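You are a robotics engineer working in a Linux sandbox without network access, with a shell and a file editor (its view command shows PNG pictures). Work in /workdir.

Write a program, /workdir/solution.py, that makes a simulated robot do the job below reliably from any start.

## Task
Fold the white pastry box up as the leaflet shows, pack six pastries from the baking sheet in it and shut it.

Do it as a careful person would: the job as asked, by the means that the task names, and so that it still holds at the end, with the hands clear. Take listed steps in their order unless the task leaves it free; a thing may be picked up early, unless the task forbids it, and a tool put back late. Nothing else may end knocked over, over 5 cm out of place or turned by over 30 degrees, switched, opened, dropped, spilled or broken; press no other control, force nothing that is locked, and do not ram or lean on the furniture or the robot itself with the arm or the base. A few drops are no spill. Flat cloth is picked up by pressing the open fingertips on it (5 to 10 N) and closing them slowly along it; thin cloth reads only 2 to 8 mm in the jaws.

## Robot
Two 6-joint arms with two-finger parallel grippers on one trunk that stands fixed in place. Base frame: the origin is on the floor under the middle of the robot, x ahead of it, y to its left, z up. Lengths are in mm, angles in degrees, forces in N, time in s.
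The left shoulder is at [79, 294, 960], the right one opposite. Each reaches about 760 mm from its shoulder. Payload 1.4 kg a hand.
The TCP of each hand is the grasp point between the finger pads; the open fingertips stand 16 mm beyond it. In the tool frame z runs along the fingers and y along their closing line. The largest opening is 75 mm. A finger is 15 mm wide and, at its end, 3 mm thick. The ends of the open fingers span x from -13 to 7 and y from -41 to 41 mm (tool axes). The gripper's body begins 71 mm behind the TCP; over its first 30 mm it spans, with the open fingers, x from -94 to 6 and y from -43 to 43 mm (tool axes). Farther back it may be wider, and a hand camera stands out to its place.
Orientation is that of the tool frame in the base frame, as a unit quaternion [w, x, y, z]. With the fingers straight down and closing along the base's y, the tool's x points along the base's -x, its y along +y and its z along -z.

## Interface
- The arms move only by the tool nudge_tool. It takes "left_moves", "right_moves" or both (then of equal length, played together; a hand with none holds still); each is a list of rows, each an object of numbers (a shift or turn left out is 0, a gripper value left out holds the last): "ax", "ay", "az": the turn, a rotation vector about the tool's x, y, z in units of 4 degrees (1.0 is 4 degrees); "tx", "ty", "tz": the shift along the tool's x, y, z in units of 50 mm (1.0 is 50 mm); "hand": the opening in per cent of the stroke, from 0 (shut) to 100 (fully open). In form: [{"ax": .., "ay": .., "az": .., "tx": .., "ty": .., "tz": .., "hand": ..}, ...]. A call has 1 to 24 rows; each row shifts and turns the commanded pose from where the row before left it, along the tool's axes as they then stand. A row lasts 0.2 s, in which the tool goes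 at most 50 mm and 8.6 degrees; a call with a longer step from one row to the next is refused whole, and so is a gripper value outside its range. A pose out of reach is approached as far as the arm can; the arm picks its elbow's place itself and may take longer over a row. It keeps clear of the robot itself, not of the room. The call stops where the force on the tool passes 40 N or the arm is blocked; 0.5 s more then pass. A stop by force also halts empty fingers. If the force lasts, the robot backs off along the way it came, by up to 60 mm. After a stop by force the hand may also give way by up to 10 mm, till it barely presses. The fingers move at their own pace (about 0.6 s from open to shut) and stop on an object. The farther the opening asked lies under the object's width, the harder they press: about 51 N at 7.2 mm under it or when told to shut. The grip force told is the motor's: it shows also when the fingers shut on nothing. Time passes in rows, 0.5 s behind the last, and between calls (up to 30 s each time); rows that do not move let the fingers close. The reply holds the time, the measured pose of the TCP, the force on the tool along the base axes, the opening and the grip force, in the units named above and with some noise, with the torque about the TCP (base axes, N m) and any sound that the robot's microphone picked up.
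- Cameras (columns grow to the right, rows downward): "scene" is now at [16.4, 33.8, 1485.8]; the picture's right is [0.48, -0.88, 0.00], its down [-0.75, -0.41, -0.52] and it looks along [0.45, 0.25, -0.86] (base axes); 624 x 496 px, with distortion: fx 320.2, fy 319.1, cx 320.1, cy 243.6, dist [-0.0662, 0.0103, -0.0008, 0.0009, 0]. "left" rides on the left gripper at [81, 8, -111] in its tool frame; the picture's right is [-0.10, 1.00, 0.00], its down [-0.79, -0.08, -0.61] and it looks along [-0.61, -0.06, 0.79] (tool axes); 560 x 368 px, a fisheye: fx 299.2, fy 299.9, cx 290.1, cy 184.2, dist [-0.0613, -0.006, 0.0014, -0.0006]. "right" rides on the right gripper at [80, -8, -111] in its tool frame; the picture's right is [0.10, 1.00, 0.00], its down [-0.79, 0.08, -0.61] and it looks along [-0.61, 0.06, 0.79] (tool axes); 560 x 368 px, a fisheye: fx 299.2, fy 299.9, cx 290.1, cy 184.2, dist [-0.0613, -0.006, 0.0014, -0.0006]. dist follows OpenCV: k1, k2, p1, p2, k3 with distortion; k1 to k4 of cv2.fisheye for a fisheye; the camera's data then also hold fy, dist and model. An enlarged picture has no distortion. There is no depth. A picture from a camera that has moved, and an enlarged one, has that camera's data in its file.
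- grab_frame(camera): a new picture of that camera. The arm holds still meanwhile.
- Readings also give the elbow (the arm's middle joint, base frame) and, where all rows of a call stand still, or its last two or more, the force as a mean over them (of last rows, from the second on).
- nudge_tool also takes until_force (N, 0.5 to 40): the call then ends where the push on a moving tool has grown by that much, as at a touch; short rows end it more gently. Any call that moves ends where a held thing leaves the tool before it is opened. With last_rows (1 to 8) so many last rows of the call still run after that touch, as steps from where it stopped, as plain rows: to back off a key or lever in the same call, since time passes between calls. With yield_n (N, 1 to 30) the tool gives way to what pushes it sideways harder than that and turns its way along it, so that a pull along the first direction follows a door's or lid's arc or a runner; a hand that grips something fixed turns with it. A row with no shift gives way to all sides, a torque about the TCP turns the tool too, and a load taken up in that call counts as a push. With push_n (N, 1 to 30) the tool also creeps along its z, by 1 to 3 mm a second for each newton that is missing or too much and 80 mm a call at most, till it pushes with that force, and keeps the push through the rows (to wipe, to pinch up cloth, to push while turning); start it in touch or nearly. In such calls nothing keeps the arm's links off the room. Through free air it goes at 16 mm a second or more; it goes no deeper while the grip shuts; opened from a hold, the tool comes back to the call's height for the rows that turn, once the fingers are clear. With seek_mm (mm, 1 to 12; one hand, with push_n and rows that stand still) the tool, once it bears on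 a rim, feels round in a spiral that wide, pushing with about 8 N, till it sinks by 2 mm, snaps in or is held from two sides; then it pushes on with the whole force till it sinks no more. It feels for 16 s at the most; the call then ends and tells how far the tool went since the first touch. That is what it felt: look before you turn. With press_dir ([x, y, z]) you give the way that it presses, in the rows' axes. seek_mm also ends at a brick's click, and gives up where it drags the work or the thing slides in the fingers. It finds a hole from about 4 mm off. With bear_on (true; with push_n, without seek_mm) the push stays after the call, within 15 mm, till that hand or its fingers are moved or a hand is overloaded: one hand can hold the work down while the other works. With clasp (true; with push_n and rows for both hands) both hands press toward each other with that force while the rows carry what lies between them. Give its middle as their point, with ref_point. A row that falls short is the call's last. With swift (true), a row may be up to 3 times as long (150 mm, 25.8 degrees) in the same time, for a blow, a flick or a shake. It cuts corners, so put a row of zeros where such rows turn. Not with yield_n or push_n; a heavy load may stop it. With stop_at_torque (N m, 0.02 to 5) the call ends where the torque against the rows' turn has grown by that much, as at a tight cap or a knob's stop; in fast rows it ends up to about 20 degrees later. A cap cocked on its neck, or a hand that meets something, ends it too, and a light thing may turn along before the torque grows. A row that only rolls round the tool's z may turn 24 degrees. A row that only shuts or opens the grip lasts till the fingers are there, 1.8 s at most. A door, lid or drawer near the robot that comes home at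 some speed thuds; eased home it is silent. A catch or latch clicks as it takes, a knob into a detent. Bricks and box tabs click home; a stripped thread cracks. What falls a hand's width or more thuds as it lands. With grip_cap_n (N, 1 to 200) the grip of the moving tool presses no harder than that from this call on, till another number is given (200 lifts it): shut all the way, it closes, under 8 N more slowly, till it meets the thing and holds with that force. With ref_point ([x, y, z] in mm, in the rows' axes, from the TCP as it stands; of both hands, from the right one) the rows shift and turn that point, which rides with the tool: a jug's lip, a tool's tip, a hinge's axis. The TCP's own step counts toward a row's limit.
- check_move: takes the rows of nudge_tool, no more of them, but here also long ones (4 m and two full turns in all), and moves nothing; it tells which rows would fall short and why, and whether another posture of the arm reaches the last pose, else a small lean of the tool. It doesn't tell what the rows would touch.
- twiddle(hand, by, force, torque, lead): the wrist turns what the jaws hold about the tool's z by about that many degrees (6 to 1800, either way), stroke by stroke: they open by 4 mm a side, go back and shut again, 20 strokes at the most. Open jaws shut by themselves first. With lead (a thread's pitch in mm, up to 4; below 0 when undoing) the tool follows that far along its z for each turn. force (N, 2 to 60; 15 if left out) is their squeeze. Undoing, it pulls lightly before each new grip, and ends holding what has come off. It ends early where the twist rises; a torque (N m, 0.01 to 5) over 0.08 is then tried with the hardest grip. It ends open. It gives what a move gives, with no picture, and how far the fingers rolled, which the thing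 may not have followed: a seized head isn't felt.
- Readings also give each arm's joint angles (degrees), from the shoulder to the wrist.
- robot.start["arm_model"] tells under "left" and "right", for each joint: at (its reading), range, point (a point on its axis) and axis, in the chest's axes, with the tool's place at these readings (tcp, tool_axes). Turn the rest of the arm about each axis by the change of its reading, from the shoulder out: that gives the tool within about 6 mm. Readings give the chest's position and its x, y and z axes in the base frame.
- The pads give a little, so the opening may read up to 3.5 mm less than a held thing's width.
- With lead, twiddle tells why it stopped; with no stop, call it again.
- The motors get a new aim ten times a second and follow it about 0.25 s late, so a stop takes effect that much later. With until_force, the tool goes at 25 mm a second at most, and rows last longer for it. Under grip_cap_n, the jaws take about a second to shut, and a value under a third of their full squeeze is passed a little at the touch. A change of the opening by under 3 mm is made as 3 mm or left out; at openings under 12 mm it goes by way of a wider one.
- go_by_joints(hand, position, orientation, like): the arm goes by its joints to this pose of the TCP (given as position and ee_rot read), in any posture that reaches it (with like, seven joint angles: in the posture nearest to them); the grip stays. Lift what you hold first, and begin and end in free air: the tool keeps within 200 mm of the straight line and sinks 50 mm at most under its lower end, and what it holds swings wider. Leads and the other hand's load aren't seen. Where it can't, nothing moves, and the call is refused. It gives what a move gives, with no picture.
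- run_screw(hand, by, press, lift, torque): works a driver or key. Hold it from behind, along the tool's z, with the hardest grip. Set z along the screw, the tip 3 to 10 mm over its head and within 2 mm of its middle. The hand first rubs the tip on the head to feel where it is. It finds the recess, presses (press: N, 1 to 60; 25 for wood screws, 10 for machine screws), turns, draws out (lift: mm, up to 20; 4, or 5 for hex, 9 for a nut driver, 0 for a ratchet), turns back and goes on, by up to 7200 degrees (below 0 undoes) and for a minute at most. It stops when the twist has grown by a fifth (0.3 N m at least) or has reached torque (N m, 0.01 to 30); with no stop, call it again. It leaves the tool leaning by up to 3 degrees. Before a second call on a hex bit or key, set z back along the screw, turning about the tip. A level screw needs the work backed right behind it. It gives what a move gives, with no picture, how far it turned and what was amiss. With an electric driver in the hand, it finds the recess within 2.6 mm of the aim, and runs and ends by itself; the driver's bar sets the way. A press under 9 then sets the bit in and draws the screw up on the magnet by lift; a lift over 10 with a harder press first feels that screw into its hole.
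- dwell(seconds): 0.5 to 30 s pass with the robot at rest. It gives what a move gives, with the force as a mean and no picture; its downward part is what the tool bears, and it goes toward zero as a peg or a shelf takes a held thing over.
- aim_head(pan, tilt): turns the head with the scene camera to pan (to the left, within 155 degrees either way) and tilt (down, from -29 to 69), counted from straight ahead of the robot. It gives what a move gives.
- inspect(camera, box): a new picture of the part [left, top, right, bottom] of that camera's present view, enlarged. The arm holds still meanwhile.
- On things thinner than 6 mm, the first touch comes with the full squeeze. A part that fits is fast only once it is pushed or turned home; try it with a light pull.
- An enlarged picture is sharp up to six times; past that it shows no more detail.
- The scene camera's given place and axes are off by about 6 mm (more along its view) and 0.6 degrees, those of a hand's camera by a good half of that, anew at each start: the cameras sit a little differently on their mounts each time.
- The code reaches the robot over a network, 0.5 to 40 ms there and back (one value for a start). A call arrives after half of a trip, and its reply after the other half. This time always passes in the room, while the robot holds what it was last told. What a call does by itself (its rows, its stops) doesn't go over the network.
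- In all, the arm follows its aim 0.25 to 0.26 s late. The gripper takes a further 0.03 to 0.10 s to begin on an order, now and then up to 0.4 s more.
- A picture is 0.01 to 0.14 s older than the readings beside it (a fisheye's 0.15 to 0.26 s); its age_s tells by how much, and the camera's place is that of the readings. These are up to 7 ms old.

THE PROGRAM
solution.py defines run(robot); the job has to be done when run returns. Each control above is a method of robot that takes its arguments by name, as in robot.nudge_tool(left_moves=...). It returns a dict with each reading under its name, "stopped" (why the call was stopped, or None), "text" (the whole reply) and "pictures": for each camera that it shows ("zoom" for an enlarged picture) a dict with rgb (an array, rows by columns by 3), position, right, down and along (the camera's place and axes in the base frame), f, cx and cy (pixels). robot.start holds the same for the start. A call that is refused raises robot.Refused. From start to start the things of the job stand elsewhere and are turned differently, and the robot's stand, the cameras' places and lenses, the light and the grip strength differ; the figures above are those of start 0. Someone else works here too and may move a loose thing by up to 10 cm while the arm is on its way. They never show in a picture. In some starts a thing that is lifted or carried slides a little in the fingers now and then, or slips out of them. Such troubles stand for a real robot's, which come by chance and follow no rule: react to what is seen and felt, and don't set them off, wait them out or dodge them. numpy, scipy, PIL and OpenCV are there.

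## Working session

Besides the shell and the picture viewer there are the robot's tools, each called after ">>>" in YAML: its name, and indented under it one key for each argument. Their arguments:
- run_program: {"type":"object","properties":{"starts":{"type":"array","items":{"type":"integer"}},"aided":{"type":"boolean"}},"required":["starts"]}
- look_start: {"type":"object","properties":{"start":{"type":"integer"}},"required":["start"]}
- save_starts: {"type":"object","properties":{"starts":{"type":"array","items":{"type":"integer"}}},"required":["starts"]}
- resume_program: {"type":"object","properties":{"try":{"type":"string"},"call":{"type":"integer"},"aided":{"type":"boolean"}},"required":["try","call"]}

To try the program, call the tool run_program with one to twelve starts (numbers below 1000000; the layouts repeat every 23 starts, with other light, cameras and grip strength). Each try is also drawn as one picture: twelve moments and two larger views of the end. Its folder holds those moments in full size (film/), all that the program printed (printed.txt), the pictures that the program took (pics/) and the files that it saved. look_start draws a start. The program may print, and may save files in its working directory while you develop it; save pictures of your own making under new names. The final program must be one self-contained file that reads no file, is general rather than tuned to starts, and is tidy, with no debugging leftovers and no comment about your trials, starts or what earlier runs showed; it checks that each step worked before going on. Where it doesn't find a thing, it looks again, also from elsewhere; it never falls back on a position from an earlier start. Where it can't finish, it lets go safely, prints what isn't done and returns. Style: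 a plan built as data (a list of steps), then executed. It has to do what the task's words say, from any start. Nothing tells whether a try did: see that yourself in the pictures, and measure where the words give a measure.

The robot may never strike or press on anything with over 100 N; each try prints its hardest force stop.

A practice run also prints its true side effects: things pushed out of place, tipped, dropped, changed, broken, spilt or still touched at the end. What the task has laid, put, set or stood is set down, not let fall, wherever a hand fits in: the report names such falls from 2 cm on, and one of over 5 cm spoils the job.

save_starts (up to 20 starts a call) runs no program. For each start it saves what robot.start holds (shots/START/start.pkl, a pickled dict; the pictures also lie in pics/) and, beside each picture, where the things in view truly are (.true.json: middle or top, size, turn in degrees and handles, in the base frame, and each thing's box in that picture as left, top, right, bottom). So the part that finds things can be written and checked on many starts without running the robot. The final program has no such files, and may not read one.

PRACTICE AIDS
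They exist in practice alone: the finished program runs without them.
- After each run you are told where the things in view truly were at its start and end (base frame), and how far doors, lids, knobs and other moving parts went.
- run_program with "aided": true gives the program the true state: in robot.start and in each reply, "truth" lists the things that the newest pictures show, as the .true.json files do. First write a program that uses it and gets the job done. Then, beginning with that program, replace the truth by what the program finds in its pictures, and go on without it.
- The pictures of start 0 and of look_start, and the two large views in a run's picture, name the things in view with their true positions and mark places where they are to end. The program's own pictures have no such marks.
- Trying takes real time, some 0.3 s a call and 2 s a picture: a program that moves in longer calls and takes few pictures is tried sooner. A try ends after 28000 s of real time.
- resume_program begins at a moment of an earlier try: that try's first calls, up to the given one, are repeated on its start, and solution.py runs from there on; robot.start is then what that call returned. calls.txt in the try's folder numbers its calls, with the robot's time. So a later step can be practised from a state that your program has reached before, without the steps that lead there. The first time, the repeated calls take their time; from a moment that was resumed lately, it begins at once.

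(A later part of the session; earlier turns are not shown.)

```bash
cd /workdir; sed -n 118,200p dev/devlib.py; cat src/b_arm.py
```

```text
    pickle.dump((job,G.gauge,r.n,r.truth),open(f'ck_{number}.pkl','wb')); b.robot,b.reply=r,rep
def run(robot,resume=None):
    G.robot=robot=Counted(robot); first=0; steps=plan()
    if resume:
        job,G.gauge,robot.n,robot.truth=pickle.load(open(resume,'rb')); job.body.robot=robot; job.body.reply=robot.start; first=int(resume.split('_')[-1][:-4]); job.body.__dict__.setdefault('clicks',0); [job.__dict__.setdefault(k,v) for k,v in vars(Job(job.body,job.eyes)).items()]
    else: body=Body(robot); job=Job(body,Eyes(body))
    G.job=job
    if G.blind is not None: _f=Eyes.guesses; Eyes.guesses=lambda s,*a:__import__('itertools').islice(_f(s,*a),G.blind)
    try:
        for number,step in list(enumerate(steps))[first:G.stop]:
            if not DRY: checkpoint(job,number)
            log(f'== {number} {step.text} (call {robot.n})')
            if G.tries: step.tries=G.tries
            if not carry_out(job,step): log('NOT DONE',step.text); print('Not done:',step.text); break
        else: log('ALL DONE'); print('all done'); DRY or checkpoint(job,G.stop or 99); log(f'== {G.stop or 99} end (call {robot.n})')
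    except Exception: log(traceback.format_exc()); raise
    log(f'end {robot.t:.0f}s real {time.time()-G.t0:.0f}s')
if os.environ.get('WAYS'):
    @_wrap(Arm,'swing_to')
    def _(old,s,aim,things):
        t0=time.time(); path=old(s,aim,things); dt=time.time()-t0
        if G.quiet: return path
        P=[s.aim.about(TIP)]+[a.about(TIP) for a in path]
        sp=np.array([s.spaces(a.toward(b,t),things) for a,b in zip(P,P[1:]) for t in np.linspace(0,1,6)])
        log('  way',s.name,len(path),f'{dt:.2f}s','least',sp.min(0),'ends',sp[0][:2],sp[-1][:2],'top',max(a.point[2] for a in P)-TABLE)
        return path

# ---------------------------------------------------------------- arms

JOINTS = [0, 1, 3, 4, 5, 6]
STIFFNESS = np.radians([80, 80, 80, 10, 10, 10])     # N m per degree
DEAD_BAND = vec(0.2, 0.45, 0.5, 0.42, 0.3, 0.32)     # what friction keeps a joint short of its aim
FLEX = 0.08 / STIFFNESS                              # give that the motors' readings do not show
TORQUE_NOISE = vec(0.7, 1, 1, 0.1, 0.1, 0.1)
AMPLE = 12.0                                         # a margin to the joints' ends past which more is no better
MOST_TRAIL = 13.0                                    # a joint that trails its aim by more counts as blocked
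ELBOW_STRAIGHT = 14.0
STROKE = 75.0
TIP = vec(0, 0, 16)
TABLE = 740.0
HOVER = TABLE + 110
MOUNT_FRONT, MOUNT_TOP = 150.0, 895.0                # the plate that carries the arms
FREE_AIR = vec(30, 40, 25)                           # a travelling hand's distance from the box, the table and the plate
CRAMPED = 3000.0                                     # a way that lacks more of that, summed in squares, is not taken
BOWS = ((0, 0), (-8, -6), (-16, -12), (0, -20), (-24, -22), (-16, 12), (-26, 26), (-36, 40))
DETOURS = sorted(((up + down) / 8 + (abs(bow[0]) + abs(bow[1])) * 0.6, up, down, bow)
                 for up, down, bow in product((0, 40, 80, 130), (0, 40, 80, 130), BOWS))
FINGER = np.array([(x, y, z) for z, wide, thick in ((16, 5, 2.5), (2, 16, 4), (-12, 28, 6), (-35, 56, 16), (-58, 85, 25))
                   for x in np.linspace(-wide, 6, 2 + wide // 30) for y in (0, thick)], float)
BULK = np.array([(x, y, z) for x in (-94, -60, -27, 6) for y in (-45, -15, 15, 45) for z in (-68, -100, -135)]
                + [(x, y, z) for x in (70, 106) for y in (-25, 0, 25) for z in (-102, -138)] + [(20, 0, -150), (45, 0, -140)]
                + [(-44 + 45 * np.cos(a), 45 * np.sin(a), z) for a in np.arange(8) * np.pi / 4 for z in range(-165, -290, -30)])


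@dataclass
class Aim:
    """The tool's point `at` lies on `point`; there it pushes on the world with `force` and twists it with `torque`."""
    point: np.ndarray
    axes: np.ndarray
    gap: float = None
    at: np.ndarray = field(default_factory=TIP.copy)
    force: np.ndarray = field(default_factory=lambda: np.zeros(3))
    torque: np.ndarray = field(default_factory=lambda: np.zeros(3))

    def about(self, at):
        """The same pose, told by another point of the tool."""
        return replace(self, point=self.point + self.axes @ (at - self.at), at=at)

    def shifted(self, shift, **changes):
        return replace(self, point=self.point + shift, **changes)

    def turned(self, origin, rotvec, **changes):
        step = turn(rotvec)
        return replace(self, point=origin + step @ (self.point - origin), axes=step @ self.axes, **changes)

    def back(self, distance, **changes):
        """Drawn back along the fingers."""
        return self.shifted(-distance * self.axes[:, 2], **changes)

    def idle(self):
        return replace(self, force=np.zeros(3), torque=np.zeros(3))

    def tcp(self):
        return self.point - self.axes @ self.at

    def hull(self):
        """Points on the outside of the gripper, its camera and its wrist."""
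        finger = FINGER + Y * (self.gap or 0) / 2
        return np.vstack([finger, finger * vec(1, -1, 1), BULK]) @ self.axes.T + self.tcp()

    def bulk(self):
        """The hull without the fingers' ends."""
        points = self.hull()
        return points[(points - self.tcp()) @ self.axes[:, 2] < -30]

    def off_plate(self):
        """How far the hand is from the robot's plate."""
        points = self.bulk()
        return np.maximum(points[:, 0] - MOUNT_FRONT, points[:, 2] - MOUNT_TOP).min()

    def clearance(self, points):
        """About how far the points are from the hand."""
        x, y, z = ((points - self.tcp()) @ self.axes).T
        y, half = np.abs(y), (self.gap or 0) / 2
        wide, thick = np.interp(-z, [-16, 12, 58], [5, 28, 88]), np.interp(-z, [-16, 12, 55], [2.5, 6, 25])
        parts = [(x - 6, (-wide - x) * 0.7, half - y, y - half - thick, z - 16, -71 - z),
                 (x - 8, -94 - x, y - 45, z + 66, -140 - z),
                 (x - 106, 70 - x, y - 25, z + 102, -140 - z),
                 (x - 70, -x, y - 12, z + 130, -160 - z),
                 (np.hypot(x + 44, y) - 45, z + 135, -290 - z)]
        return min(np.max(part, axis=0).min(initial=999) for part in parts)

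    def toward(self, other, share):
        def mix(a, b):
            return a + (b - a) * share
        axes = turn(turn_of(other.axes @ self.axes.T) * share) @ self.axes
        return Aim(mix(self.point, other.point), axes, mix(self.gap, other.gap), mix(self.at, other.at),
                   mix(self.force, other.force), mix(self.torque, other.torque))


class Arm:
    """Kinematics of one arm, its measured errors, and what it was last told."""

    def __init__(self, start, name):
        model = start["arm_model"][name]
        chest, origin = np.array(start["chest axes"]).T, np.array(start["chest position"])
        self.name = name
        self.side = 1 if name == "left" else -1
        self.home = np.array(model["at"], float)[JOINTS]
        self.range = np.array(model["range"], float)[JOINTS]
        self.range[2, 0] = ELBOW_STRAIGHT
        self.points = np.array(model["point"])[JOINTS] @ chest.T + origin
        self.spins = unit(np.array(model["axis"])[JOINTS] @ chest.T)
        self.home_tcp = chest @ np.array(model["tcp"]) + origin
        self.home_axes = Rotation.from_matrix(chest @ np.array(model["tool_axes"]).T).as_matrix()
        self.offset = np.zeros(6)
        self.mount = np.zeros(6)
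        self.room = None
        self.tightest = AMPLE
        self.read(start)
        self.adopt(self.gap)
        self.astray = False         # whether a stop has left the robot's own command in doubt
        camera, (tcp, axes) = start["pictures"][name], self.chain(self.q)[:2]
        frame = Rotation.from_matrix(np.column_stack([camera["right"], camera["down"], camera["along"]])).as_matrix()
        self.camera = axes.T @ (camera["position"] - tcp), axes.T @ frame

    def chain(self, q):
        """TCP, tool axes, and each joint's place and axis."""
        axes, shift, points, spins = np.eye(3), np.zeros(3), [], []
        for point, spin, angle in zip(self.points, self.spins, q - self.home):
            points.append(axes @ point + shift)
            spins.append(axes @ spin)
            step = turn(spin * angle)
            shift = shift + axes @ (point - step @ point)
            axes = axes @ step
        return axes @ self.home_tcp + shift, axes @ self.home_axes, np.array(points), np.array(spins)

    def solve(self, tcp, axes, q, margin=0.0):
        """Joint angles near q that give the pose with that margin to the joints' ends, or None."""
        low, high = self.range[:, 0] + margin, self.range[:, 1] - margin
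        for _ in range(40):
            place, frame, points, spins = self.chain(q)
            error = np.r_[tcp - place, 200 * np.radians(turn_of(axes @ frame.T))]
            if np.linalg.norm(error) < 0.03:
                return q
            jacobian = np.vstack([cross(spins, place - points).T, 200 * spins.T])
            step = np.degrees(np.linalg.solve(jacobian.T @ jacobian + 30 * np.eye(6), jacobian.T @ error))
            after = np.clip(q + step * min(1.0, 20 / np.abs(step).max()), low, high)
            if np.abs(after - q).max() < 1e-4:
                break
            q = after
        return None

    def levers(self, q, at):
        """Joint torques (N m) for each newton at the tool's point `at`."""
        tcp, axes, points, spins = self.chain(q)
        return cross(spins, tcp + axes @ at - points) / 1000

    def sag(self, q):
        tcp, axes, points, spins = self.chain(q)
        masses = [(1, 1.47, (points[1] + points[2]) / 2), (2, 0.98, (points[2] + points[3]) / 2),
                  (3, 0.47, points[4]), (4, 0.4, points[5]), (5, 0.7, tcp + axes @ vec(-26, 0, -93))]
        torque = np.zeros(6)
        for last, mass, centre in masses:
            torque[:last + 1] -= 9.81e-3 * mass * cross(spins, centre - points)[:last + 1, 2]
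        return FLEX * torque

    def note(self, tcp, axes, near):
        exact = self.solve(tcp, axes, near, -5)
        self.q = near if exact is None else exact

    def read(self, reply):
        w, x, y, z = reply[self.name + "_ee_rot"]
        self.note(np.array(reply[self.name + "_position"], float), Rotation.from_quat([x, y, z, w]).as_matrix(),
                  np.array(reply[self.name + "_joint angles"], float)[JOINTS])
        self.gap = float(reply[self.name + "_finger_gap"])

    def adopt(self, gap):
        """Take the pose as read for the commanded one."""
        self.told = self.due = self.wanted = self.q.copy()
        self.slack = np.zeros(6)
        self.aim = Aim(*self.pose(), gap)

    def load(self):
        """Joint torques with which the arm presses on something."""
        return STIFFNESS * (self.told - self.slack - self.q)

    def true_angles(self):
        return self.q + self.offset + self.sag(self.q) - FLEX * self.load()

    def pose(self, at=TIP):
        """Where the tool's point `at` truly is, and the tool's axes."""
        tcp, axes = self.chain(self.true_angles())[:2]
        return tcp + axes @ at, axes

    def push(self):
        """The force that the tool puts on the world, reckoned from how far the joints trail."""
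        levers = self.levers(self.q, self.aim.at)
        return np.linalg.lstsq(levers / TORQUE_NOISE[:, None], self.load() / TORQUE_NOISE, rcond=None)[0]

    def bearing(self, point):
        return np.degrees(np.arctan2(*(point - self.points[0])[1::-1]))

    def middle(self, point):
        """A posture in the middle of the joints' ranges that faces the point."""
        wrist = self.chain(np.r_[self.home[:4], 90, 0])[0]
        return vec(self.home[0] + self.spins[0, 2] * wrap(self.bearing(point) - self.bearing(wrist)), 35, 95, 40, 90, 0)

    def angles_for(self, aim, near=None, margin=4.0):
        """The readings at which the tool is truly at the aim, and the torques for its force; None out of reach."""
        q = self.solve(aim.tcp(), aim.axes, self.middle(aim.point) if near is None else near + self.offset, -4)
        if q is None:
            return None
        torque = self.levers(q, aim.at) @ aim.force + self.chain(q)[3] @ aim.torque
        q = q - self.offset - self.sag(q) + FLEX * torque
        for angles in (q, q + torque / STIFFNESS):
            if np.any(angles < self.range[:, 0] + margin) or np.any(angles > self.range[:, 1] - margin):
                return None
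        return q, torque

    def reach(self, aim):
        """The readings for an aim that the arm is to swing to."""
        found = self.angles_for(aim)
        if found is None:
            raise OutOfReach(f"the {self.name} hand cannot reach {aim.point.round()}")
        return found[0]

    def row(self, gap):
        """The next row toward the joint angles that are due."""
        tcp, axes = self.chain(self.told)[:2]
        for share in 0.8 ** np.arange(20):
            told = self.due if share == 1 else self.told + share * (self.due - self.told)
            new_tcp, new_axes = self.chain(told)[:2]
            shift, angle = axes.T @ (new_tcp - tcp), turn_of(axes.T @ new_axes)
            if np.linalg.norm(shift) < 49 and np.linalg.norm(angle) < 8.4:
                break
        self.told = told
        row = dict(zip(("tx", "ty", "tz", "ax", "ay", "az"), map(float, np.r_[shift / 50, angle / 4])))
        row["hand"] = float(np.clip(100 * gap / STROKE, 0, 100))
        return row

    def steps_to(self, aim, pace):
        """Number of rows from the last aim to this one."""
        shift = np.linalg.norm(aim.tcp() - self.aim.tcp()) + 2.5 * np.linalg.norm(aim.force - self.aim.force)
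        angle = np.linalg.norm(turn_of(aim.axes @ self.aim.axes.T)) + 0.9 * np.linalg.norm(aim.force - self.aim.force)
        return int(np.ceil(max(shift / pace, angle / min(7.0, 0.5 * pace), 1)))

    def rows_to(self, aim, count):
        """Rows to the aim, with what friction and the wanted force take added to the command."""
        start = self.aim
        if abs(start.at[1] - aim.at[1]) > abs(start.gap - aim.gap) / 2 + 1 or np.any(start.at[::2] != aim.at[::2]):
            start = start.about(aim.at)
        rows = []
        for share in np.arange(1, count + 1) / count:
            between = start.toward(aim, share)
            found = self.angles_for(between, self.wanted, 0.8)
            if found is None:
                raise OutOfReach(f"the {self.name} hand cannot reach {between.point.round()}")
            rows.append(self.row_for(*found, between.gap))
        self.aim = aim
        return rows

    def row_for(self, q, torque, gap):
        self.slack = np.clip(self.slack + 4 * (q - self.wanted), -DEAD_BAND, DEAD_BAND)
        self.wanted = q
        self.due = q + torque / STIFFNESS + self.slack
        return self.row(gap)

    def clear(self, aim):
        """Whether the hand keeps off the robot's plate, the table and the other things on it."""
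        return aim.off_plate() > 15 and (self.room is None or self.room.spare(aim.bulk()) > 7)

    def spaces(self, aim, things):
        """How far the hand is from the things, from the table with what stands on it, and from the robot's plate."""
        return vec(aim.clearance(things), self.room.spare(aim.hull()) if self.room else 999, aim.off_plate())

    def by_joints(self, first, last, bow):
        """Aims on the way that the joints take between two aims, with shoulder and elbow bowed aside by that much."""
        start, end = (self.solve(aim.tcp(), aim.axes, seed, -5) for aim, seed in ((first, self.wanted), (last, self.middle(last.point))))
        if start is None or end is None:
            return []
        count = max(int(np.ceil(np.abs(end - start).max() / 9)), 4 if any(bow) else 1)
        postures = [start + (end - start) * share + np.sin(np.pi * share) ** 0.6 * vec(0, *bow, 0, 0, 0)
                    for share in np.arange(1, count) / count]
        poses = [self.chain(np.clip(q, self.range[:, 0] + 5, self.range[:, 1] - 5))[:2] for q in postures]
        return [Aim(tcp + axes @ TIP, axes, last.gap) for tcp, axes in poses]

    def swing_to(self, aim, things):
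        """Aims that lead to this one through free air: up as far as need be, over by the joints, and down."""
        self.reach(aim)
        ends = [end.idle().about(TIP) for end in (self.aim, aim)]
        spaces = [np.maximum(self.spaces(end, things), 0) for end in ends]

        @cache
        def raised(end, lift):
            return self.over(ends[end], ends[end].point[2] + lift)

        def crowding(path, bound):
            total = 0.0
            for a, b in zip(path, path[1:]):
                count = 1 + int(np.linalg.norm(a.hull() - b.hull(), axis=1).max() / 20)
                for pose in (a.toward(b, share) for share in np.arange(1, count + 1) / count):
                    gained = [space - 2 + 0.25 * np.linalg.norm(pose.point - end.point) for space, end in zip(spaces, ends)]
                    total += (np.clip(np.min([FREE_AIR, *gained], axis=0) - self.spaces(pose, things), 0, 40) ** 2).sum()
                    if total > bound:
                        return total
            return total

        chosen, least = None, np.inf
        for detour, up, down, bow in DETOURS:
            if detour >= least:
                break
            first, last = raised(0, up), raised(1, down)
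            path = [ends[0]] + [first] * (up > 0) + self.by_joints(first, last, bow) + [last] * (down > 0)
            cost = detour + crowding(path + ends[1:], least - detour)
            if cost < least:
                chosen, least = path[1:], cost
                why = up, down, bow  #D
        if least > 100 and not G.quiet: log('  crowded', self.name, least, why, spaces)  #D
        if least > CRAMPED:
            raise OutOfReach(f"the {self.name} hand has no free way to {aim.point.round()}")
        return chosen + [aim]

    def margin(self, aims):
        """How far the joints stay from their ends on the way through the aims; below 0 where one is out of reach."""
        least, near = 90.0, None
        for aim in aims:
            found = self.angles_for(aim, near, 0.0) if self.clear(aim) else None
            if found is None:
                return -1.0
            near = found[0]
            told = near + found[1] / STIFFNESS
            if Aim(*self.chain(told)[:2], aim.gap, np.zeros(3)).off_plate() <= 15:
                return -1.0
            low, high = np.minimum(near, told) - self.range[:, 0], self.range[:, 1] - np.maximum(near, told)
            stretch, wind_up = low[2] ** 2 / 100, 4 * (MOST_TRAIL - np.abs(told - near).max())
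            least = min(least, *low, *high, stretch, wind_up)
        return least

    def best(self, options, aims_of, others=(), things=None):
        """The first option whose aims leave ample room to the joints' ends and to the other hand's aims, else the roomiest."""
        tree = cKDTree(np.vstack([aim.hull() for aim in others])) if others else None
        chosen, most = None, 2.0
        for option in options:
            aims = aims_of(option)
            score = min(AMPLE, (min(tree.query(aim.hull())[0].min() for aim in aims) - 22) / 2) if others else AMPLE
            if things is not None and score > most:
                score = min(score, 1.5 * min(aim.clearance(things) for aim in aims))
            score = min(score, self.margin(aims)) if score > most else score
            if score > most:
                chosen, most = option, score
            if most >= AMPLE:
                break
        if chosen is None:
            raise OutOfReach(f"the {self.name} hand finds no way to the work")
        self.tightest = min(self.tightest, most)
        return chosen

    def over(self, aim, height):
        """The aim raised toward that height as far as the arm reaches, without its force."""
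        free = aim.idle()
        lifts = (free.shifted(Z * lift) for lift in np.arange(height - aim.point[2], 0, -8))
        return next((lifted for lifted in lifts if self.angles_for(lifted, None, 5)), free)

    def miss(self):  #D
        return self.pose(self.aim.at)[0] - self.aim.point  #D

    def here(self):
        """An idle aim at the pose that the tool has."""
        return Aim(*self.pose(), self.aim.gap)


class Body:
    """Both arms, and the calls that move them."""

    def __init__(self, robot):
        self.robot = robot
        self.left, self.right = Arm(robot.start, "left"), Arm(robot.start, "right")
        self.arms = (self.left, self.right)
        self.reply = robot.start
        self.things = np.zeros((0, 3))      # points that a hand on its way has to clear
        self.clicks = 0

    def other(self, arm):
        return self.right if arm is self.left else self.left

    def take(self, reply):
        self.reply = reply
        self.clicks += sum(line.count("click") for line in reply["text"].splitlines() if line.startswith("heard"))
        if "heard" in reply["text"]: log("SOUND", [l for l in reply["text"].split("\n") if "heard" in l])  #D
        for arm in self.arms:
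            arm.read(reply)

    def play(self, rows, **options):
        for first in range(0, max(map(len, rows.values())), 24):
            moves = {arm.name + "_moves": part[first:first + 24] for arm, part in rows.items()}
            try:
                self.take(self.robot.nudge_tool(**moves, **options))
            except self.robot.Refused as reason:
                self.reply = {**self.reply, "text": "", "stopped": f"refused: {reason}"}
            for arm in rows:
                arm.astray = arm.astray or f"{arm.name} hand out of reach" in self.reply["text"]
            if "short by" in self.reply["text"]: log("SHORT", [l for l in self.reply["text"].split("\n") if "short by" in l])  #D
            if self.reply["stopped"]:
                for arm in self.arms:
                    arm.adopt(arm.gap if arm in rows else arm.aim.gap)
                    arm.astray = True
                raise Stopped(f"a move was {self.reply['stopped']}")

    def move(self, paths, pace=35.0, rest=0, **options):
        """Lead each arm through its list of aims; the lists' items are reached together."""
        saved = {arm: dict(vars(arm)) for arm in paths}
        rows = {arm: [] for arm in paths}
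        try:
            for index in range(max(map(len, paths.values()))):
                aims = {arm: path[min(index, len(path) - 1)] for arm, path in paths.items()}
                aims = {arm: aim if aim.gap is not None else replace(aim, gap=arm.aim.gap) for arm, aim in aims.items()}
                count = max(arm.steps_to(aim, pace) for arm, aim in aims.items())
                for arm, aim in aims.items():
                    rows[arm] += arm.rows_to(aim, count)
        except Failed:
            for arm, state in saved.items():
                vars(arm).update(state)
            raise
        while any(arm.told is not arm.due for arm in paths):
            for arm in paths:
                rows[arm].append(arm.row(arm.aim.gap))
        self.play({arm: part + [{"hand": part[-1]["hand"]}] * rest for arm, part in rows.items()}, **options)

    def go(self, arm, *aims, **options):
        self.move({arm: list(aims)}, **options)

    def grip(self, arm, gap, cap, rows=2):
        """Work the fingers alone, with no more than that force."""
        arm.aim = replace(arm.aim, gap=gap)
        self.play({arm: [{"hand": 100 * gap / STROKE}] * rows}, grip_cap_n=cap)

    def persist(self, paths, **options):
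        """Move on although the card gives way between the fingers or holds a hand back."""
        holds = {arm: [arm.aim] for arm in self.arms if arm.aim.force.any()}
        for _ in range(3):
            with suppress(Stopped):
                return self.move(paths, **options)
            paths = {**holds, **paths}
            log("  persist", self.reply["stopped"])  #D

    def insist(self, arm, aim, **options):
        self.persist({arm: [aim]}, **options)

    def guide(self, arm, aim, drift, ways, rounds=2, pace=12):
        """Go to the aim and make up what the tool misses it by along those ways; returns the new allowance."""
        for _ in range(rounds):
            self.insist(arm, aim.shifted(drift), pace=pace)
            miss = ways @ (arm.pose(aim.at)[0] - aim.point)
            drift = drift - 0.8 * miss @ ways
            if np.linalg.norm(miss) < 3:
                break
        return drift

    def reset(self, arm):
        """Set the robot's command anew to the one that is reckoned with here."""
        tcp, axes = arm.chain(arm.told)[:2]
        quaternion = np.roll(Rotation.from_matrix(axes).as_quat(), 1)
        with suppress(self.robot.Refused):
            self.take(self.robot.go_by_joints(hand=arm.name, position=tcp.tolist(), orientation=quaternion.tolist(),
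                                              like=list(map(float, self.reply[arm.name + "_joint angles"]))))
            arm.astray = bool(self.reply["stopped"])
        log("  reset", arm.name, arm.astray, arm.told - arm.q)  #D

    def travel(self, goals, rest=0):
        """Swing each arm through free air to its aim."""
        for arm in goals:
            if arm.astray:
                self.reset(arm)
        things = np.vstack([self.things] + [arm.aim.hull() for arm in self.arms if arm not in goals])
        self.move({arm: arm.swing_to(aim, things) for arm, aim in goals.items()}, pace=45, rest=rest)
        for arm in goals:
            if np.abs(arm.told - arm.q).max() > 1: log("ASTRAY", arm.name, arm.astray, arm.told - arm.q)  #D
            if np.abs(arm.told - arm.q).max() > 1.4:
                self.reset(arm)

    def park(self, *arms):
        """Lift the hands off the work and swing them out of the head's view."""
        goals = {arm: Aim(vec(290, arm.side * 520, TABLE + 200), downward(arm.side * 35, 15), STROKE) for arm in arms}
        goals = {arm: aim for arm, aim in goals.items() if np.linalg.norm(arm.aim.point - aim.point) > 40}
        if goals:
            self.travel(goals)

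    def wait(self, seconds):
        self.take(self.robot.dwell(seconds=seconds))

    def grips(self, arm, least, most):
        return least < arm.gap < most


class Rehearsal(Body):
    """Stands in for the robot to find out whether moves are in reach; nothing moves."""

    def __init__(self, body):
        vars(self).update(vars(body))
        self.left, self.right = self.arms = tuple(map(copy, body.arms))
        for arm in self.arms:
            arm.tightest, arm.astray = AMPLE, False

    def move(self, paths, **_):
        for arm, path in paths.items():
            for aim in path:
                found = arm.angles_for(aim, arm.wanted, 1.5)
                if found is None:
                    raise OutOfReach(f"the {arm.name} hand cannot reach {aim.point.round()}")
                arm.q = arm.wanted = found[0]
                arm.told, arm.slack = found[0] + found[1] / STIFFNESS, np.zeros(6)
                arm.aim = aim if aim.gap is not None else replace(aim, gap=arm.aim.gap)
                arm.gap = max(arm.aim.gap, CARD)

    def travel(self, goals, rest=0):
        for arm, aim in goals.items():
            arm.wanted = arm.reach(aim)
        self.move({arm: [aim] for arm, aim in goals.items()})

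    def play(self, rows, **_):
        pass

    def wait(self, seconds):
        pass

    def grips(self, arm, least, most):
        return True
```

```bash
cd /workdir; ls runs/083_start39/pics | grep png | head -40 | tr '\n' ' '; for s in 28 31 33 35; do echo; echo == $s; sed -n '/^== 18/,$p' runs/081_start$s/log.txt | cut -c1-200 | grep -v "raised\|^  pose" | head -60; done
```

```text
000_left.png 000_right.png 000_scene.png 004_scene.png 005_zoom.png 006_scene.png 008_left.png 011_left.png 013_left.png 016_left.png 020_left.png 022_left.png 025_left.png 027_left.png 030_zoom.png 034_right.png 036_right.png 039_right.png 042_right.png 045_right.png 047_right.png 050_right.png 052_right.png 056_zoom.png 057_zoom.png 058_scene.png 059_scene.png 060_zoom.png 062_zoom.png 071_scene.png 072_zoom.png 074_zoom.png 085_scene.png 086_zoom.png 088_zoom.png 099_scene.png 100_zoom.png 102_zoom.png 113_scene.png 114_zoom.png 
== 28
== 18 shut the lid (call 711)
  glance (163, 208) None true [-5.   6.5  0.7 44.9 58.9]
FAILED shut the lid the box has slid away
[738 1335s] q404/452 [422.8 244.4  27.1] bw=39 l=17 lf=60 | err [ 0.8  0.5 -0.1] l-5 bw+4
  glance (148, 238) [-0.9  1.9  0.  90.7 54.4] true [-1.8  1.6 -0.1 35.5 60.2]
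  tuck (-40, -50) 50 16.6
    over [-1.2  1.7  1.1] 
    first [ 0.  -0.6  2. ] [-3.   0.7 -2.5] 
    touch [-1.4  0.8 -1.9] 
    handed 
    bend [63. 44. 38.  0.] miss [-0.1 -1. ] F [ 0.5 -0.7 -1.3] 
  glance (118, 148) [ 0.1 -1.   0.4 90.7 61.8] true [-0.3 -1.7  0.3 90.6 62.5]
    lower -0.6
    bend [66. 42. 27.  0.] miss [4.4 0.1] F [ 0.3 -0.4 -1.1] 
    bend [66.  29.  27.   0.4] miss [1.3 0.4] F [ 0.1 -0.2 -1.3] 
    bend [66. 19. 27.  1.] miss [-2.4 -1.5] F [ 0.8  0.3 -1.8] 
    bend [66.   9.  27.   2.6] miss [-0.1  1.2] F [ 0.9  2.  -2.4] 
    bend [67.  -7.  27.   7.5] miss [-0.6  1.7] F [ 0.8  6.2 -3.3] 
    bend [73. -6. 25.  8.] miss [ 0.3 -1.9] F [ 0.9  7.3 -3.8] 
    bend [79. -5. 24.  8.] miss [-0.6 -0.2] F [ 0.8  7.4 -2.8] 
    home 82 [ 1.3 -0.6 -3. ] 
    home 86 [-0.5 -1.1 -2.9] 
    home 90 [ 0.2 -2.1 -7.4] 
[785 1430s] q255/296 [422.9 244.5  27.6] rbe=78 bw=86 l=95 llw=78 lf=61 | err [ 0.9 -0.   0.1] rbe-12 llw-13 lf-23 WRONG wt=82 rs=90 ls=90 lbe=89 llw=92 bw=87 rbe=89 l=95 rlw=91 lf=84
ALL DONE
== 99 end (call 785)
end 1430s real 2614s

== 31
== 18 shut the lid (call 626)
  take (Grasp(name='left side', length=43.1, side=1, along=0, slant=0, depth=14.0), 89)
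  pinch 2.4 [-2.2  2.9 -2.3] [-0.1 -0.6  2.1]
[638 1197s] q340/383 [426.5 234.6  26.4] ls=89 | err [-0.5  0.7  0.1] 
  glance (164, 205) None true [-3.2  5.6  0.8 43.5 60.1]
FAILED shut the lid the box has slid away
[666 1238s] q318/451 [422.7 240.6  27.1] bw=54 l=1 rlw=105 llw=83 lf=62 | err [-0.7  0.2 -0.1] lf+5 l-22 rlw+13 llw-8 bw+18 WRONG lbe=90 bw=36 llw=92 l=23 lf=57 rlw=92 rs=89 rbe=90
  glance (145, 232) [-0.8  1.9 -0.2 90.6 53. ] true [-0.3  1.4 -0.1 36.3 64.7]
  tuck (-40, -50) 50 17.6
    over [-2.7  1.8 -2.3] 
    first [ 0.  -0.4  4.8] [-2.6  0.2 -5. ] 
    touch [-3.   0.2 -3.1] 
    handed 
    bend [63. 44. 38.  0.] miss [1.  0.2] F [-0.6 -0.7 -0.5] 
  glance (120, 154) [ 0.6 -1.2  0.4 90.8 63.1] true [ 1.4 -2.2  0.3 90.6 63.9]
    lower 1.0
    bend [66. 42. 27.  0.] miss [3.5 0. ] F [-0.  -0.3 -0.9] 
    bend [66.  29.  27.   0.4] miss [ 0.4 -0.9] F [ 0.1  0.  -1.2] 
    bend [66. 19. 27.  1.] miss [-1.8 -0.3] F [-0.   0.3 -1.2] 
    bend [66.   9.  27.   2.6] miss [-0.3  1.1] F [ 0.1  2.  -2.1] 
    bend [67.  -7.  27.   7.5] miss [1.5 2.7] F [ 0.3  6.6 -3.4] 
    bend [73. -6. 25.  8.] miss [1.4 1.3] F [-0.5  7.4 -2.7] 
    bend [79. -5. 24.  8.] miss [0.2 0.3] F [-0.6  7.6 -1.8] 
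    home 82 [ 0.5 -0.2 -2.1] 
    home 86 [-1.2 -1.1 -2.5] 
    home 90 [-1.  -2.1 -6.4] 
[713 1331s] q256/291 [422.6 240.7  27. ] rbe=78 bw=87 l=97 rlw=79 lf=58 | err [-0.6  0.2 -0. ] rbe-11 rlw-13 llw-9 WRONG ls=90 wt=82 lbe=90 bw=87 llw=92 l=95 rlw=92 rs=90 rbe=89
ALL DONE
== 99 end (call 713)
end 1331s real 2504s

== 33
== 18 shut the lid (call 623)
  take (Grasp(name='left side', length=43.1, side=1, along=0, slant=0, depth=14.0), 89)
  pinch 2.6 [-2.1  2.4 -2.1] [-0.2 -0.6  2.2]
[635 1183s] q343/385 [424.8 251.5  26.5] ls=89 bw=44 l=-1 rlw=94 | err [0.6 0.1 0. ] 
  glance (159, 208) [-1.5  3.8 -0.3 90.  59.1] true [-1.8  4.1 -0.5 42.1 58.2]
  tuck (-40, -50) 50 11.2
    over [ 0.4  2.1 -0.9] 
    first [ 0.  -0.8  4.2] [-3.7  0.5 -4.7] 
    touch [-1.2  1.6 -2.4] 
    handed 
ASTRAY left False [-0.6 -0.5  0.3  0.4 -0.3 -1.4]
    bend [63. 44. 38.  0.] miss [ 3.  -2.6] F [ 0.8 -0.4 -1.3] 
  glance (107, 143) [ 0.1 -2.3  1.2 90.6 60.2] true [-0.1 -2.2  1.3 90.6 60.6]
    lower -2.9
    bend [66. 42. 27.  0.] miss [ 4.  -0.7] F [ 1.  -0.2 -1.4] 
    bend [66.  29.  27.   0.4] miss [ 1.7 -0.4] F [ 0.3  0.  -1.5] 
    bend [66. 19. 27.  1.] miss [-1.3 -0.3] F [ 0.5  0.5 -1.8] 
    bend [66.   9.  27.   2.6] miss [1.3 1.6] F [ 0.7  2.2 -2.4] 
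    bend [67.  -7.  27.   7.5] miss [2.3 2. ] F [ 1.   6.7 -3.8] 
    bend [73. -6. 25.  8.] miss [ 2.8 -0.8] F [ 1.4  7.9 -3.9] 
    bend [79. -5. 24.  8.] miss [ 1.8 -1.1] F [ 1.1  8.  -3.3] 
    home 82 [ 1.9 -0.9 -3.6] 
    home 86 [-0.8 -1.5 -3.5] 
    home 90 [-0.3 -2.1 -7.3] 
ASTRAY right False [-0.2 -0.8  1.  -0.1 -0.2 -0.3]
[681 1266s] q258/299 [424.6 254.2  27.2] rbe=77 bw=87 l=95 llw=78 lf=63 | err [ 0.6 -0.4 -0. ] rbe-12 llw-13 rlw+4 WRONG rs=90 rbe=89 bw=87 ls=90 lbe=89 l=95 rlw=92 llw=91
ALL DONE
== 99 end (call 681)
end 1266s real 2367s

== 35
== 18 shut the lid (call 645)
  take (Grasp(name='left side', length=43.1, side=1, along=0, slant=0, depth=14.0), 89)
  pinch 2.2 [-2.4  1.6 -4. ] [-0.4 -0.3  3.2]
ASTRAY left False [ 0.7 -0.1 -0.   0.8  0.   1.1]
[657 1254s] q334/375 [425.4 236.1  26.3] ls=89 | err [ 0.5 -0.3 -0.1] 
ASTRAY right False [ 0.1  0.9 -1.8  0.5  0.3  0.1]
  reset right False [ 0.   0.3 -0.3  0.1  0.4  0.2]
  glance (159, 207) [-1.5  1.7  0.1 89.8 60.2] true [-2.1  2.2  0.4 41.9 59.7]
  tuck (-40, -50) 50 18.3
    over [-2.5 -0.8 -0.2] 
    first [-0.  -0.2  1.9] [-2.9  0.2 -2.3] 
    touch [-1.3  2.9 -0.3] 
    handed 
    bend [63. 44. 38.  0.] miss [1.3 1. ] F [-0.2 -0.8 -0.6] 
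  glance (117, 153) [ 0.4 -1.9  1.  90.5 63.4] true [ 0.1 -2.1  1.2 90.6 63.9]
    lower 0.6
    bend [66. 42. 27.  0.] miss [4.4 0.9] F [-0.5 -0.4 -0.8] 
    bend [66.  29.  27.   0.4] miss [ 0.6 -1.4] F [-0.  -0.  -1.4] 
    bend [66. 19. 27.  1.] miss [-2.1  0.7] F [ 0.5  0.7 -1.4] 
    bend [66.   9.  27.   2.6] miss [-0.4  1.9] F [ 0.5  2.3 -1.8] 
    bend [67.  -7.  27.   7.5] miss [1.1 0.6] F [ 0.7  6.7 -3.4] 
    bend [73. -6. 25.  8.] miss [ 0.7 -0.5] F [-0.   7.5 -3. ] 
    bend [79. -5. 24.  8.] miss [ 0.1 -1.5] F [ 0.6  7.9 -2.7] 
    home 82 [ 1.5 -0.5 -3.1] 
    home 86 [-0.9 -1.  -2.4] 
    home 90 [-0.7 -1.7 -6.6] 
[704 1339s] q250/293 [425.1 236.2  27.2] rbe=78 bw=86 l=95 rlw=100 llw=78 lf=61 | err [ 0.7  0.  -0.1] rbe-12 rlw+8 llw-13 WRONG rs=90 rbe=89 lbe=90 bw=87 rlw=92 l=95 llw=92
ALL DONE
== 99 end (call 704)
end 1339s real 2499s
```

```bash
cd /workdir; nproc; free -g | head -2; for d in runs/07[5-9]* runs/08*; do echo "$d $(stat -c %y $d/calls.txt | cut -c12-19) $(stat -c %y $d/solution.py | cut -c12-19) $(wc -l < $d/calls.txt) $(tail -1 $d/log.txt 2>/dev/null)"; done; ls runs | cut -d_ -f1 | uniq -c | awk '$1>4'; cat runs/083_start39/pics/008_left.json; cat runs/083_start39/pics/737_zoom.json
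```

```text
2
               total        used        free      shared  buff/cache   available
Mem:               3           0           3           0           0           3
runs/075_start19 00:00:00 19:40:03 80 end 96s real 61s
runs/076_start19 00:00:00 19:42:22 63 end 92s real 41s
runs/077_start19 00:00:00 19:43:44 110 end 125s real 104s
runs/078_start19 00:00:00 19:47:02 118 end 150s real 125s
runs/079_start19 00:00:00 19:50:01 80 end 119s real 69s
runs/080_start23 00:00:00 19:54:33 734 end 1245s real 2393s
runs/080_start25 00:00:00 19:54:34 759 end 1355s real 2581s
runs/080_start32 00:00:00 19:54:34 771 end 1317s real 2463s
runs/080_start40 00:00:00 19:54:34 807 end 1368s real 2582s
runs/081_start28 00:00:00 20:48:08 785 end 1430s real 2614s
runs/081_start31 00:00:00 20:48:08 713 end 1331s real 2504s
runs/081_start33 00:00:00 20:48:08 681 end 1266s real 2367s
runs/081_start35 00:00:00 20:48:08 704 end 1339s real 2499s
runs/082_start36 00:00:00 22:10:38 704 
runs/082_start37 00:00:00 22:10:38 692 
runs/082_start38 00:00:00 22:10:38 725 
runs/082_start39 00:00:00 22:10:38 831 
runs/083_start39 00:00:00 01:34:59 750 
runs/083_start43 00:00:00 01:35:00 715 
runs/083_start44 00:00:00 01:34:58 726 
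runs/083_start45 00:00:00 01:35:00 689 
      8 059
{"position": [278.2, 303.4, 953.0], "right": [0.3262, 0.9387, 0.1112], "down": [0.8473, -0.3425, 0.4059], "along": [0.4191, -0.0382, -0.9071], "f": 299.2, "cx": 290.1, "cy": 184.2, "fy": 299.9, "dist": [-0.0613, -0.006, 0.0014, -0.0006], "model": "fisheye", "age_s": 0.203}{"position": [23.7, 17.4, 1486.9], "right": [0.2432, -0.97, 0.0], "down": [-0.823, -0.2063, -0.5292], "along": [0.5133, 0.1287, -0.8485], "f": 1302.4, "cx": 482.2, "cy": 211.2, "age_s": 0.05}
```

```bash
cd /workdir/runs; python3 -c "
import cv2,numpy as np,glob
rows=[]
for r in ['082_start39','082_start36','083_start43','083_start44','083_start45']:
    z=sorted(glob.glob(r+'/pics/*_zoom.png'))[-7:]
    rows.append(np.hstack([cv2.putText(cv2.resize(cv2.imread(x),(280,222)),r[2:3]+r[-2:]+' '+x[-12:-9],(5,20),0,0.6,(0,255,255),2) for x in z]))
cv2.imwrite('/tmp/a.png',np.vstack(rows))
"
```

```text
(no output)
```

View /tmp/a.png

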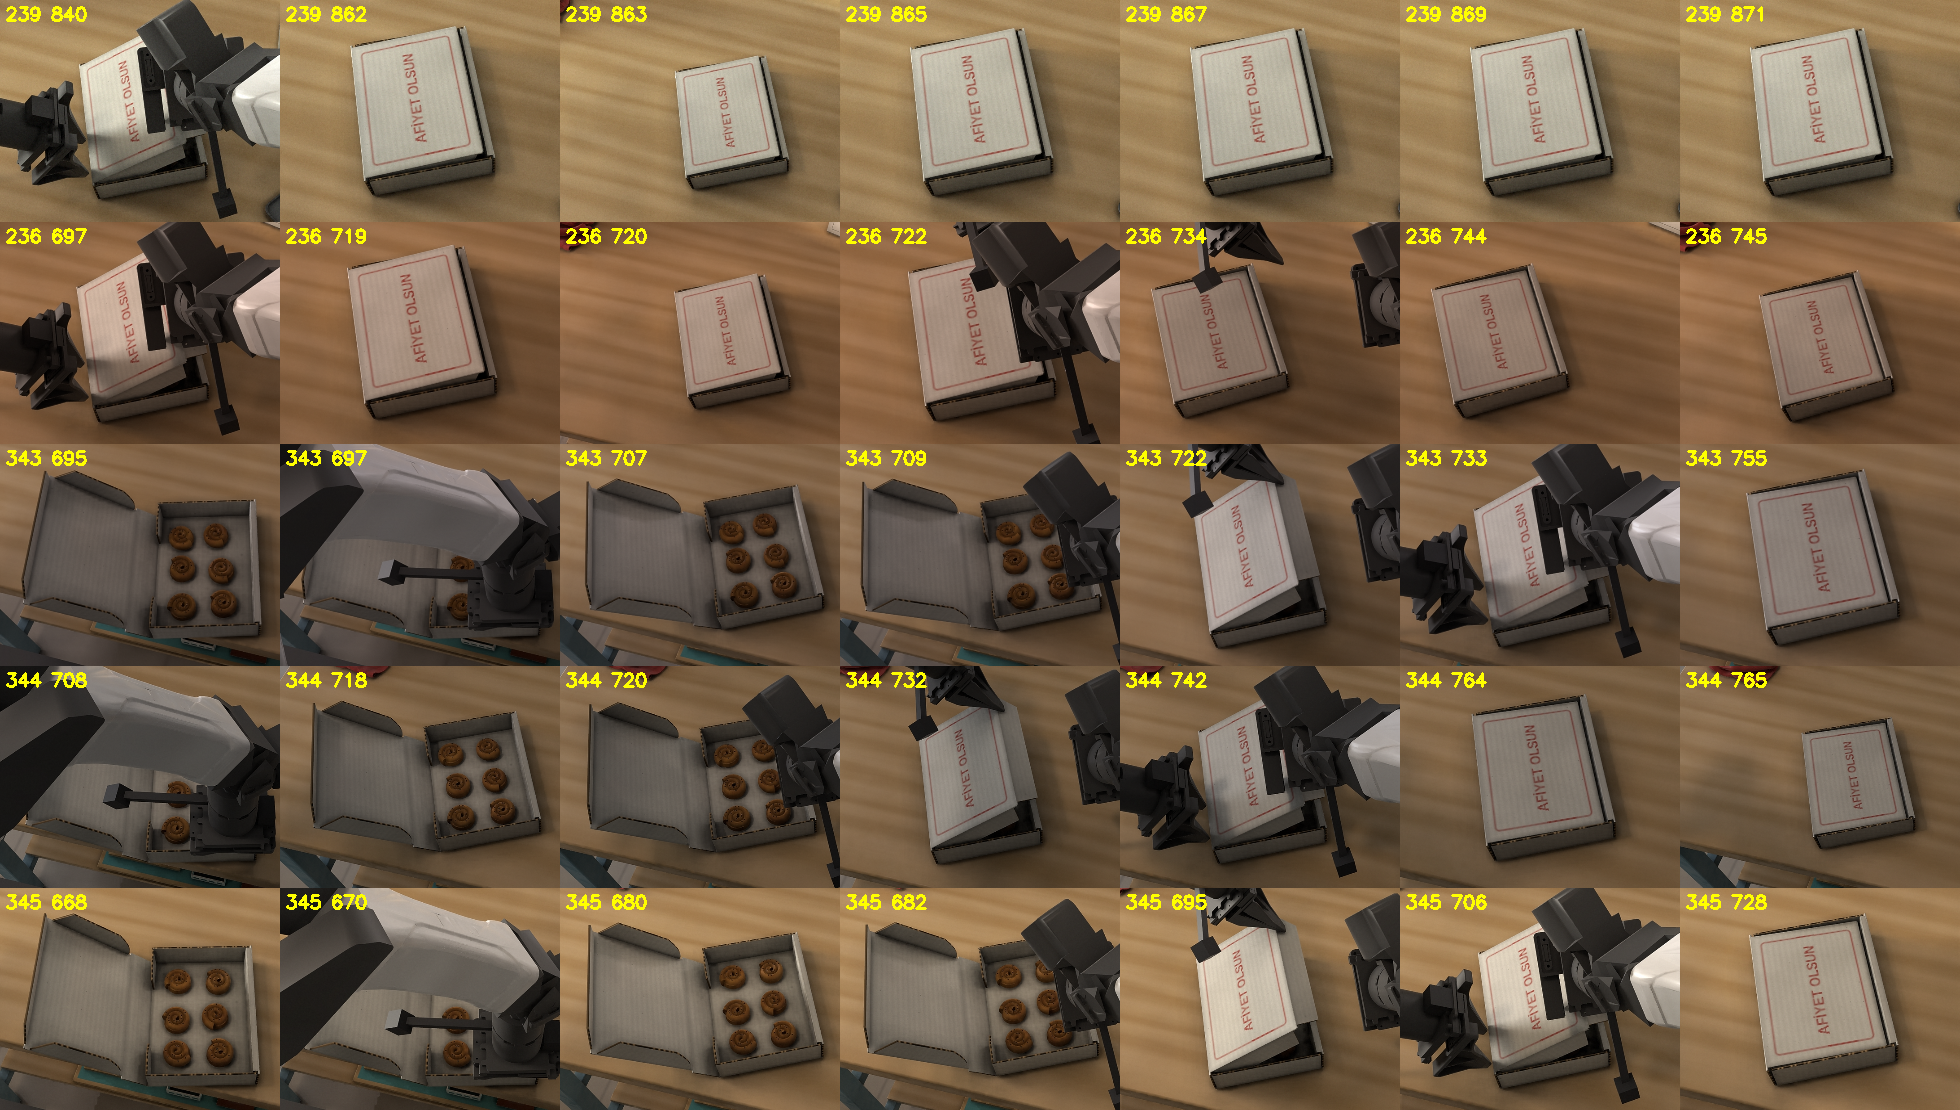

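```bash
cd /workdir; for d in runs/058* runs/059* runs/060*; do echo "$d $(stat -c %y $d/calls.txt | cut -c12-19) $(stat -c %y $d/solution.py | cut -c12-19) $(stat -c %y $d/film.png | cut -c12-19) $(stat -c %y $d | cut -c12-19) $(wc -l < $d/calls.txt) $(tail -1 $d/log.txt 2>/dev/null)"; done; for d in runs/083*; do stat -c '%n %y' $d $d/pics/000_scene.png $d/printed.txt; done; cat dev/fake.py | head -80
```

```text
runs/058_start20 00:00:00 06:42:29 00:00:00 06:47:52 459 [459 845s]  shut: [420.9 230.5  27.3] tilt 0 iw?=99.1 wt?=79.9 fw?=89.4 rfe?=89.6 rs=90.0 lfe?=89.5 ls=89.7 bw=87.2 lbe=89.3 llw=89.9 l=95.4 lf?=84.1 rbe=89.4 rlw=91.4
runs/059_start10 00:00:00 06:52:55 00:00:00 06:53:26 6 end 06:53:19 22.4 25.2
runs/059_start11 00:00:00 06:52:31 00:00:00 06:53:02 6 end 06:52:55 22.6 25.7
runs/059_start13 00:00:00 06:52:54 00:00:00 06:53:24 6 end 06:53:18 23.2 25.2
runs/059_start16 00:00:00 06:52:31 00:00:00 06:53:01 6 end 06:52:53 21.0 25.6
runs/059_start17 00:00:00 06:52:57 00:00:00 06:53:28 6 end 06:53:22 23.6 25.6
runs/059_start22 00:00:00 06:52:31 00:00:00 06:53:02 6 end 06:52:54 21.8 25.8
runs/059_start5 00:00:00 06:52:31 00:00:00 06:53:01 6 end 06:52:53 21.4 25.1
runs/059_start8 00:00:00 06:52:55 00:00:00 06:53:25 6 end 06:53:19 23.5 24.7
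runs/060_start11 00:00:00 07:55:08 00:00:00 08:35:38 901 end 1257s real 2393s
runs/060_start15 00:00:00 07:55:09 00:00:00 08:21:45 591 end 902s real 1568s
runs/060_start2 00:00:00 07:55:00 00:00:00 08:37:52 901 end 1268s real 2538s
runs/060_start21 00:00:00 07:55:00 00:00:00 08:31:02 618 end 952s real 2132s
runs/083_start39 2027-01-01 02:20:39.838593534 +0000
runs/083_start39/pics/000_scene.png 1970-01-01 00:00:00.000000000 +0000
runs/083_start39/printed.txt 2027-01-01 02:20:01.838592145 +0000
runs/083_start43 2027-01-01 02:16:14.958583853 +0000
runs/083_start43/pics/000_scene.png 1970-01-01 00:00:00.000000000 +0000
runs/083_start43/printed.txt 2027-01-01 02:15:25.226582035 +0000
runs/083_start44 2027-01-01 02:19:57.086591972 +0000
runs/083_start44/pics/000_scene.png 1970-01-01 00:00:00.000000000 +0000
runs/083_start44/printed.txt 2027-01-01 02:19:05.634590091 +0000
runs/083_start45 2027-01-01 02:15:37.502582484 +0000
runs/083_start45/pics/000_scene.png 1970-01-01 00:00:00.000000000 +0000
runs/083_start45/printed.txt 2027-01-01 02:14:52.254580830 +0000
import pickle,numpy as np,json,sys,os,time,glob,functools
from scipy.spatial.transform import Rotation as Ro
from scipy.spatial import cKDTree
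@functools.lru_cache(200)
def _hp(gap):
    P=[]
    for z in np.arange(16,-72,-7.):
        x0=np.interp(-z,[-16,12,58,71],[-5,-28,-85,-90]); t=np.interp(-z,[-16,12,55],[2.5,6,25])
        P+=[(x,sd*(gap/2+y),z) for x in np.linspace(x0,6,7) for y in(0,t) for sd in(1,-1)]
    P+=[(x,y,z) for x in np.linspace(-94,6,8) for y in np.linspace(-45,45,7) for z in(-71,-90,-110,-135)]
    P+=[(-44+45*np.cos(a),45*np.sin(a),z) for a in np.arange(0,6.28,.4) for z in np.arange(-140,-300,-15.)]
    P+=[(88+x,y,-120+z) for x in(-18,0,18) for y in(-25,0,25) for z in(-18,0,18)]+[(x,0,-160+x/2.2) for x in range(0,80,10)]
    return np.array(P,float)
def hand_points(gap): return _hp(round(gap))
class Fake:
    "ideal kinematic robot, to try the rows offline"
    class Refused(Exception): pass
    room=None
    def __init__(s,n):
        s.start=pickle.load(open(f'/workdir/shots/{n}/start.pkl','rb')); s.calls=0; s.rows=0
        s.things=[t for f in sorted(glob.glob(f'/workdir/shots/{n}/pics/000_*.true.json')) for t in json.load(open(f))['things']]
        s.r=dict(s.start,stopped=None,text=''); s.P={}
        for h in('left','right'):
            w,x,y,z=s.r[h+'_ee_rot']; s.P[h]=[np.array(s.r[h+'_position'],float),Ro.from_quat([x,y,z,w]).as_matrix()]
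    def nudge_tool(s,**kw):
        s.calls+=1; n=0; track={}
        for h in('left','right'):
            p,R=s.P[h]; rows=kw.get(h+'_moves',[]); track[h]=[(p,R)]; n=max(n,len(rows)); assert len(rows)<=24
            for r in rows:
                t=np.array([r.get(k,0) for k in('tx','ty','tz')])*50.; a=np.array([r.get(k,0) for k in('ax','ay','az')])*4.
                assert np.linalg.norm(t)<=50 and np.linalg.norm(a)<=8.6,(t,a)
                p=p+R@t; R=R@Ro.from_rotvec(np.radians(a)).as_matrix()
                if 'hand' in r: s.r[h+'_finger_gap']=max(2.5,r['hand']*.75)
                track[h].append((p,R))
            s.P[h]=[p,R]; x,y,z,w=Ro.from_matrix(R).as_quat(); s.r[h+'_position']=p; s.r[h+'_ee_rot']=[w,x,y,z]
        worst=[1e9]*3
        for i in range(1,n+1):
            pts={}
            for h in track:
                p,R=track[h][min(i,len(track[h])-1)]; pts[h]=hand_points(s.r[h+'_finger_gap'])@R.T+p; P=pts[h]; B=P[hand_points(0)[:,2]<-30]
                sp=s.room.spare(B) if s.room else 99
                if sp<worst[1] and s.room: where=(h,i,n,p.round(),B[np.argmin([s.room.spare(b[None]) for b in B])].round() if sp<4 else '')
                worst[1]=min(worst[1],sp); worst[2]=min(worst[2],np.maximum(P[:,0]-150,P[:,2]-895).min())
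            if np.linalg.norm(pts['left'].mean(0)-pts['right'].mean(0))<450: worst[0]=min(worst[0],cKDTree(pts['left']).query(pts['right'],distance_upper_bound=30)[0].min())
        if worst[0]<22 or worst[1]<4 or worst[2]<12:
            with open('log.txt','a') as f: f.write(f'  !! call {s.calls}: hands {worst[0]:.0f} table {worst[1]:.0f} plate {worst[2]:.0f} {where if worst[1]<4 else 0}\n')
        s.rows+=n; s.r['time_s']+=.5+.2*n
        return dict(s.r,pictures={})
    def dwell(s,seconds): s.r['time_s']+=seconds; return dict(s.r,pictures={})
    def aim_head(s,**k): return dict(s.r,pictures={})
if __name__=='__main__':
    src=open('/workdir/solution.py').read()
    for S in map(int,sys.argv[1:]):
        os.makedirs(f'/tmp/dry{S}',exist_ok=True); os.chdir(f'/tmp/dry{S}'); open('log.txt','w')
        exec(src[:src.index('# ---- launch')] if '# ---- launch' in src else src)
        def _read(self,reply):
            w,x,y,z=reply[self.name+'_ee_rot']; self.note(np.array(reply[self.name+'_position'],float),Rotation.from_quat([x,y,z,w]).as_matrix(),self.told if hasattr(self,'told') else np.array(reply[self.name+'_joint angles'],float)[JOINTS]); self.gap=float(reply[self.name+'_finger_gap'])
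        Arm.read=_read
        _rf=Arm.row_for
        Arm.row_for=lambda self,q,torque,gap,_rf=_rf:_rf(self,q,torque*0,gap)
        Body.grips=lambda *a:True
        f=Fake(S); B=[t for t in f.things if t['name']=='white pastry box'][0]; blank=Box(*B['centre'][:2],B['yaw'])
        P=[np.array(c) for c in {tuple(t['centre']) for t in f.things if t['name']=='pastry'}]
        d=f'/workdir/runs/059_start{S}'; body0=Body(f)
        if os.path.exists(d):
            r=next(records(d,'data.pkl')); v=View.of(r['lens'])
            for a,(q,g) in zip(body0.arms,r['arms']): a.true_angles=lambda q=q:q
        else: v=View.of(f.start['pictures']['scene'])
        v.hidden=paint(v,[p for a in body0.arms for p in arm_parts(a)],3); room=Room(v)
        seen=room.search(v,blank,np.arange(-3,4,1.5),40)[0]; v=v.moved(vec(blank.x-seen.x,blank.y-seen.y,0,0,0,0)); room=Room(v); room.update(v,blank); f.room=room
        L=sorted(glob.glob(f'/workdir/runs/*_start{S}/looks.pkl'))
        for l in L[::-1]:
            r=next((r for r in records(os.path.dirname(l)) if r['kind']=='find' and r['n']<120),None)
            if r: room=f.room=unkeep(r)[0].room; break
        for p in P: room.things[np.linalg.norm(GROUND[...,:2]-p[:2],axis=-1)<50]=LOW
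        room.chart()
        im=sample(v.rgb,v.pixels(GROUND)).copy()
        for m,c in((room.inside>0,(0,255,0)),(room.inside>25,(0,155,0)),(room.things==LOW,(255,255,0)),(room.things==SOFT,(255,0,255)),(room.things==TALL,(0,0,255)),(silhouette(v,Box(400,290,-92)),(0,255,255))): im[m&(distance_to(~m)<5)]=c
        cv2.imwrite('room.png',im[::-1,::-1,::-1])
        def survey(s):
```

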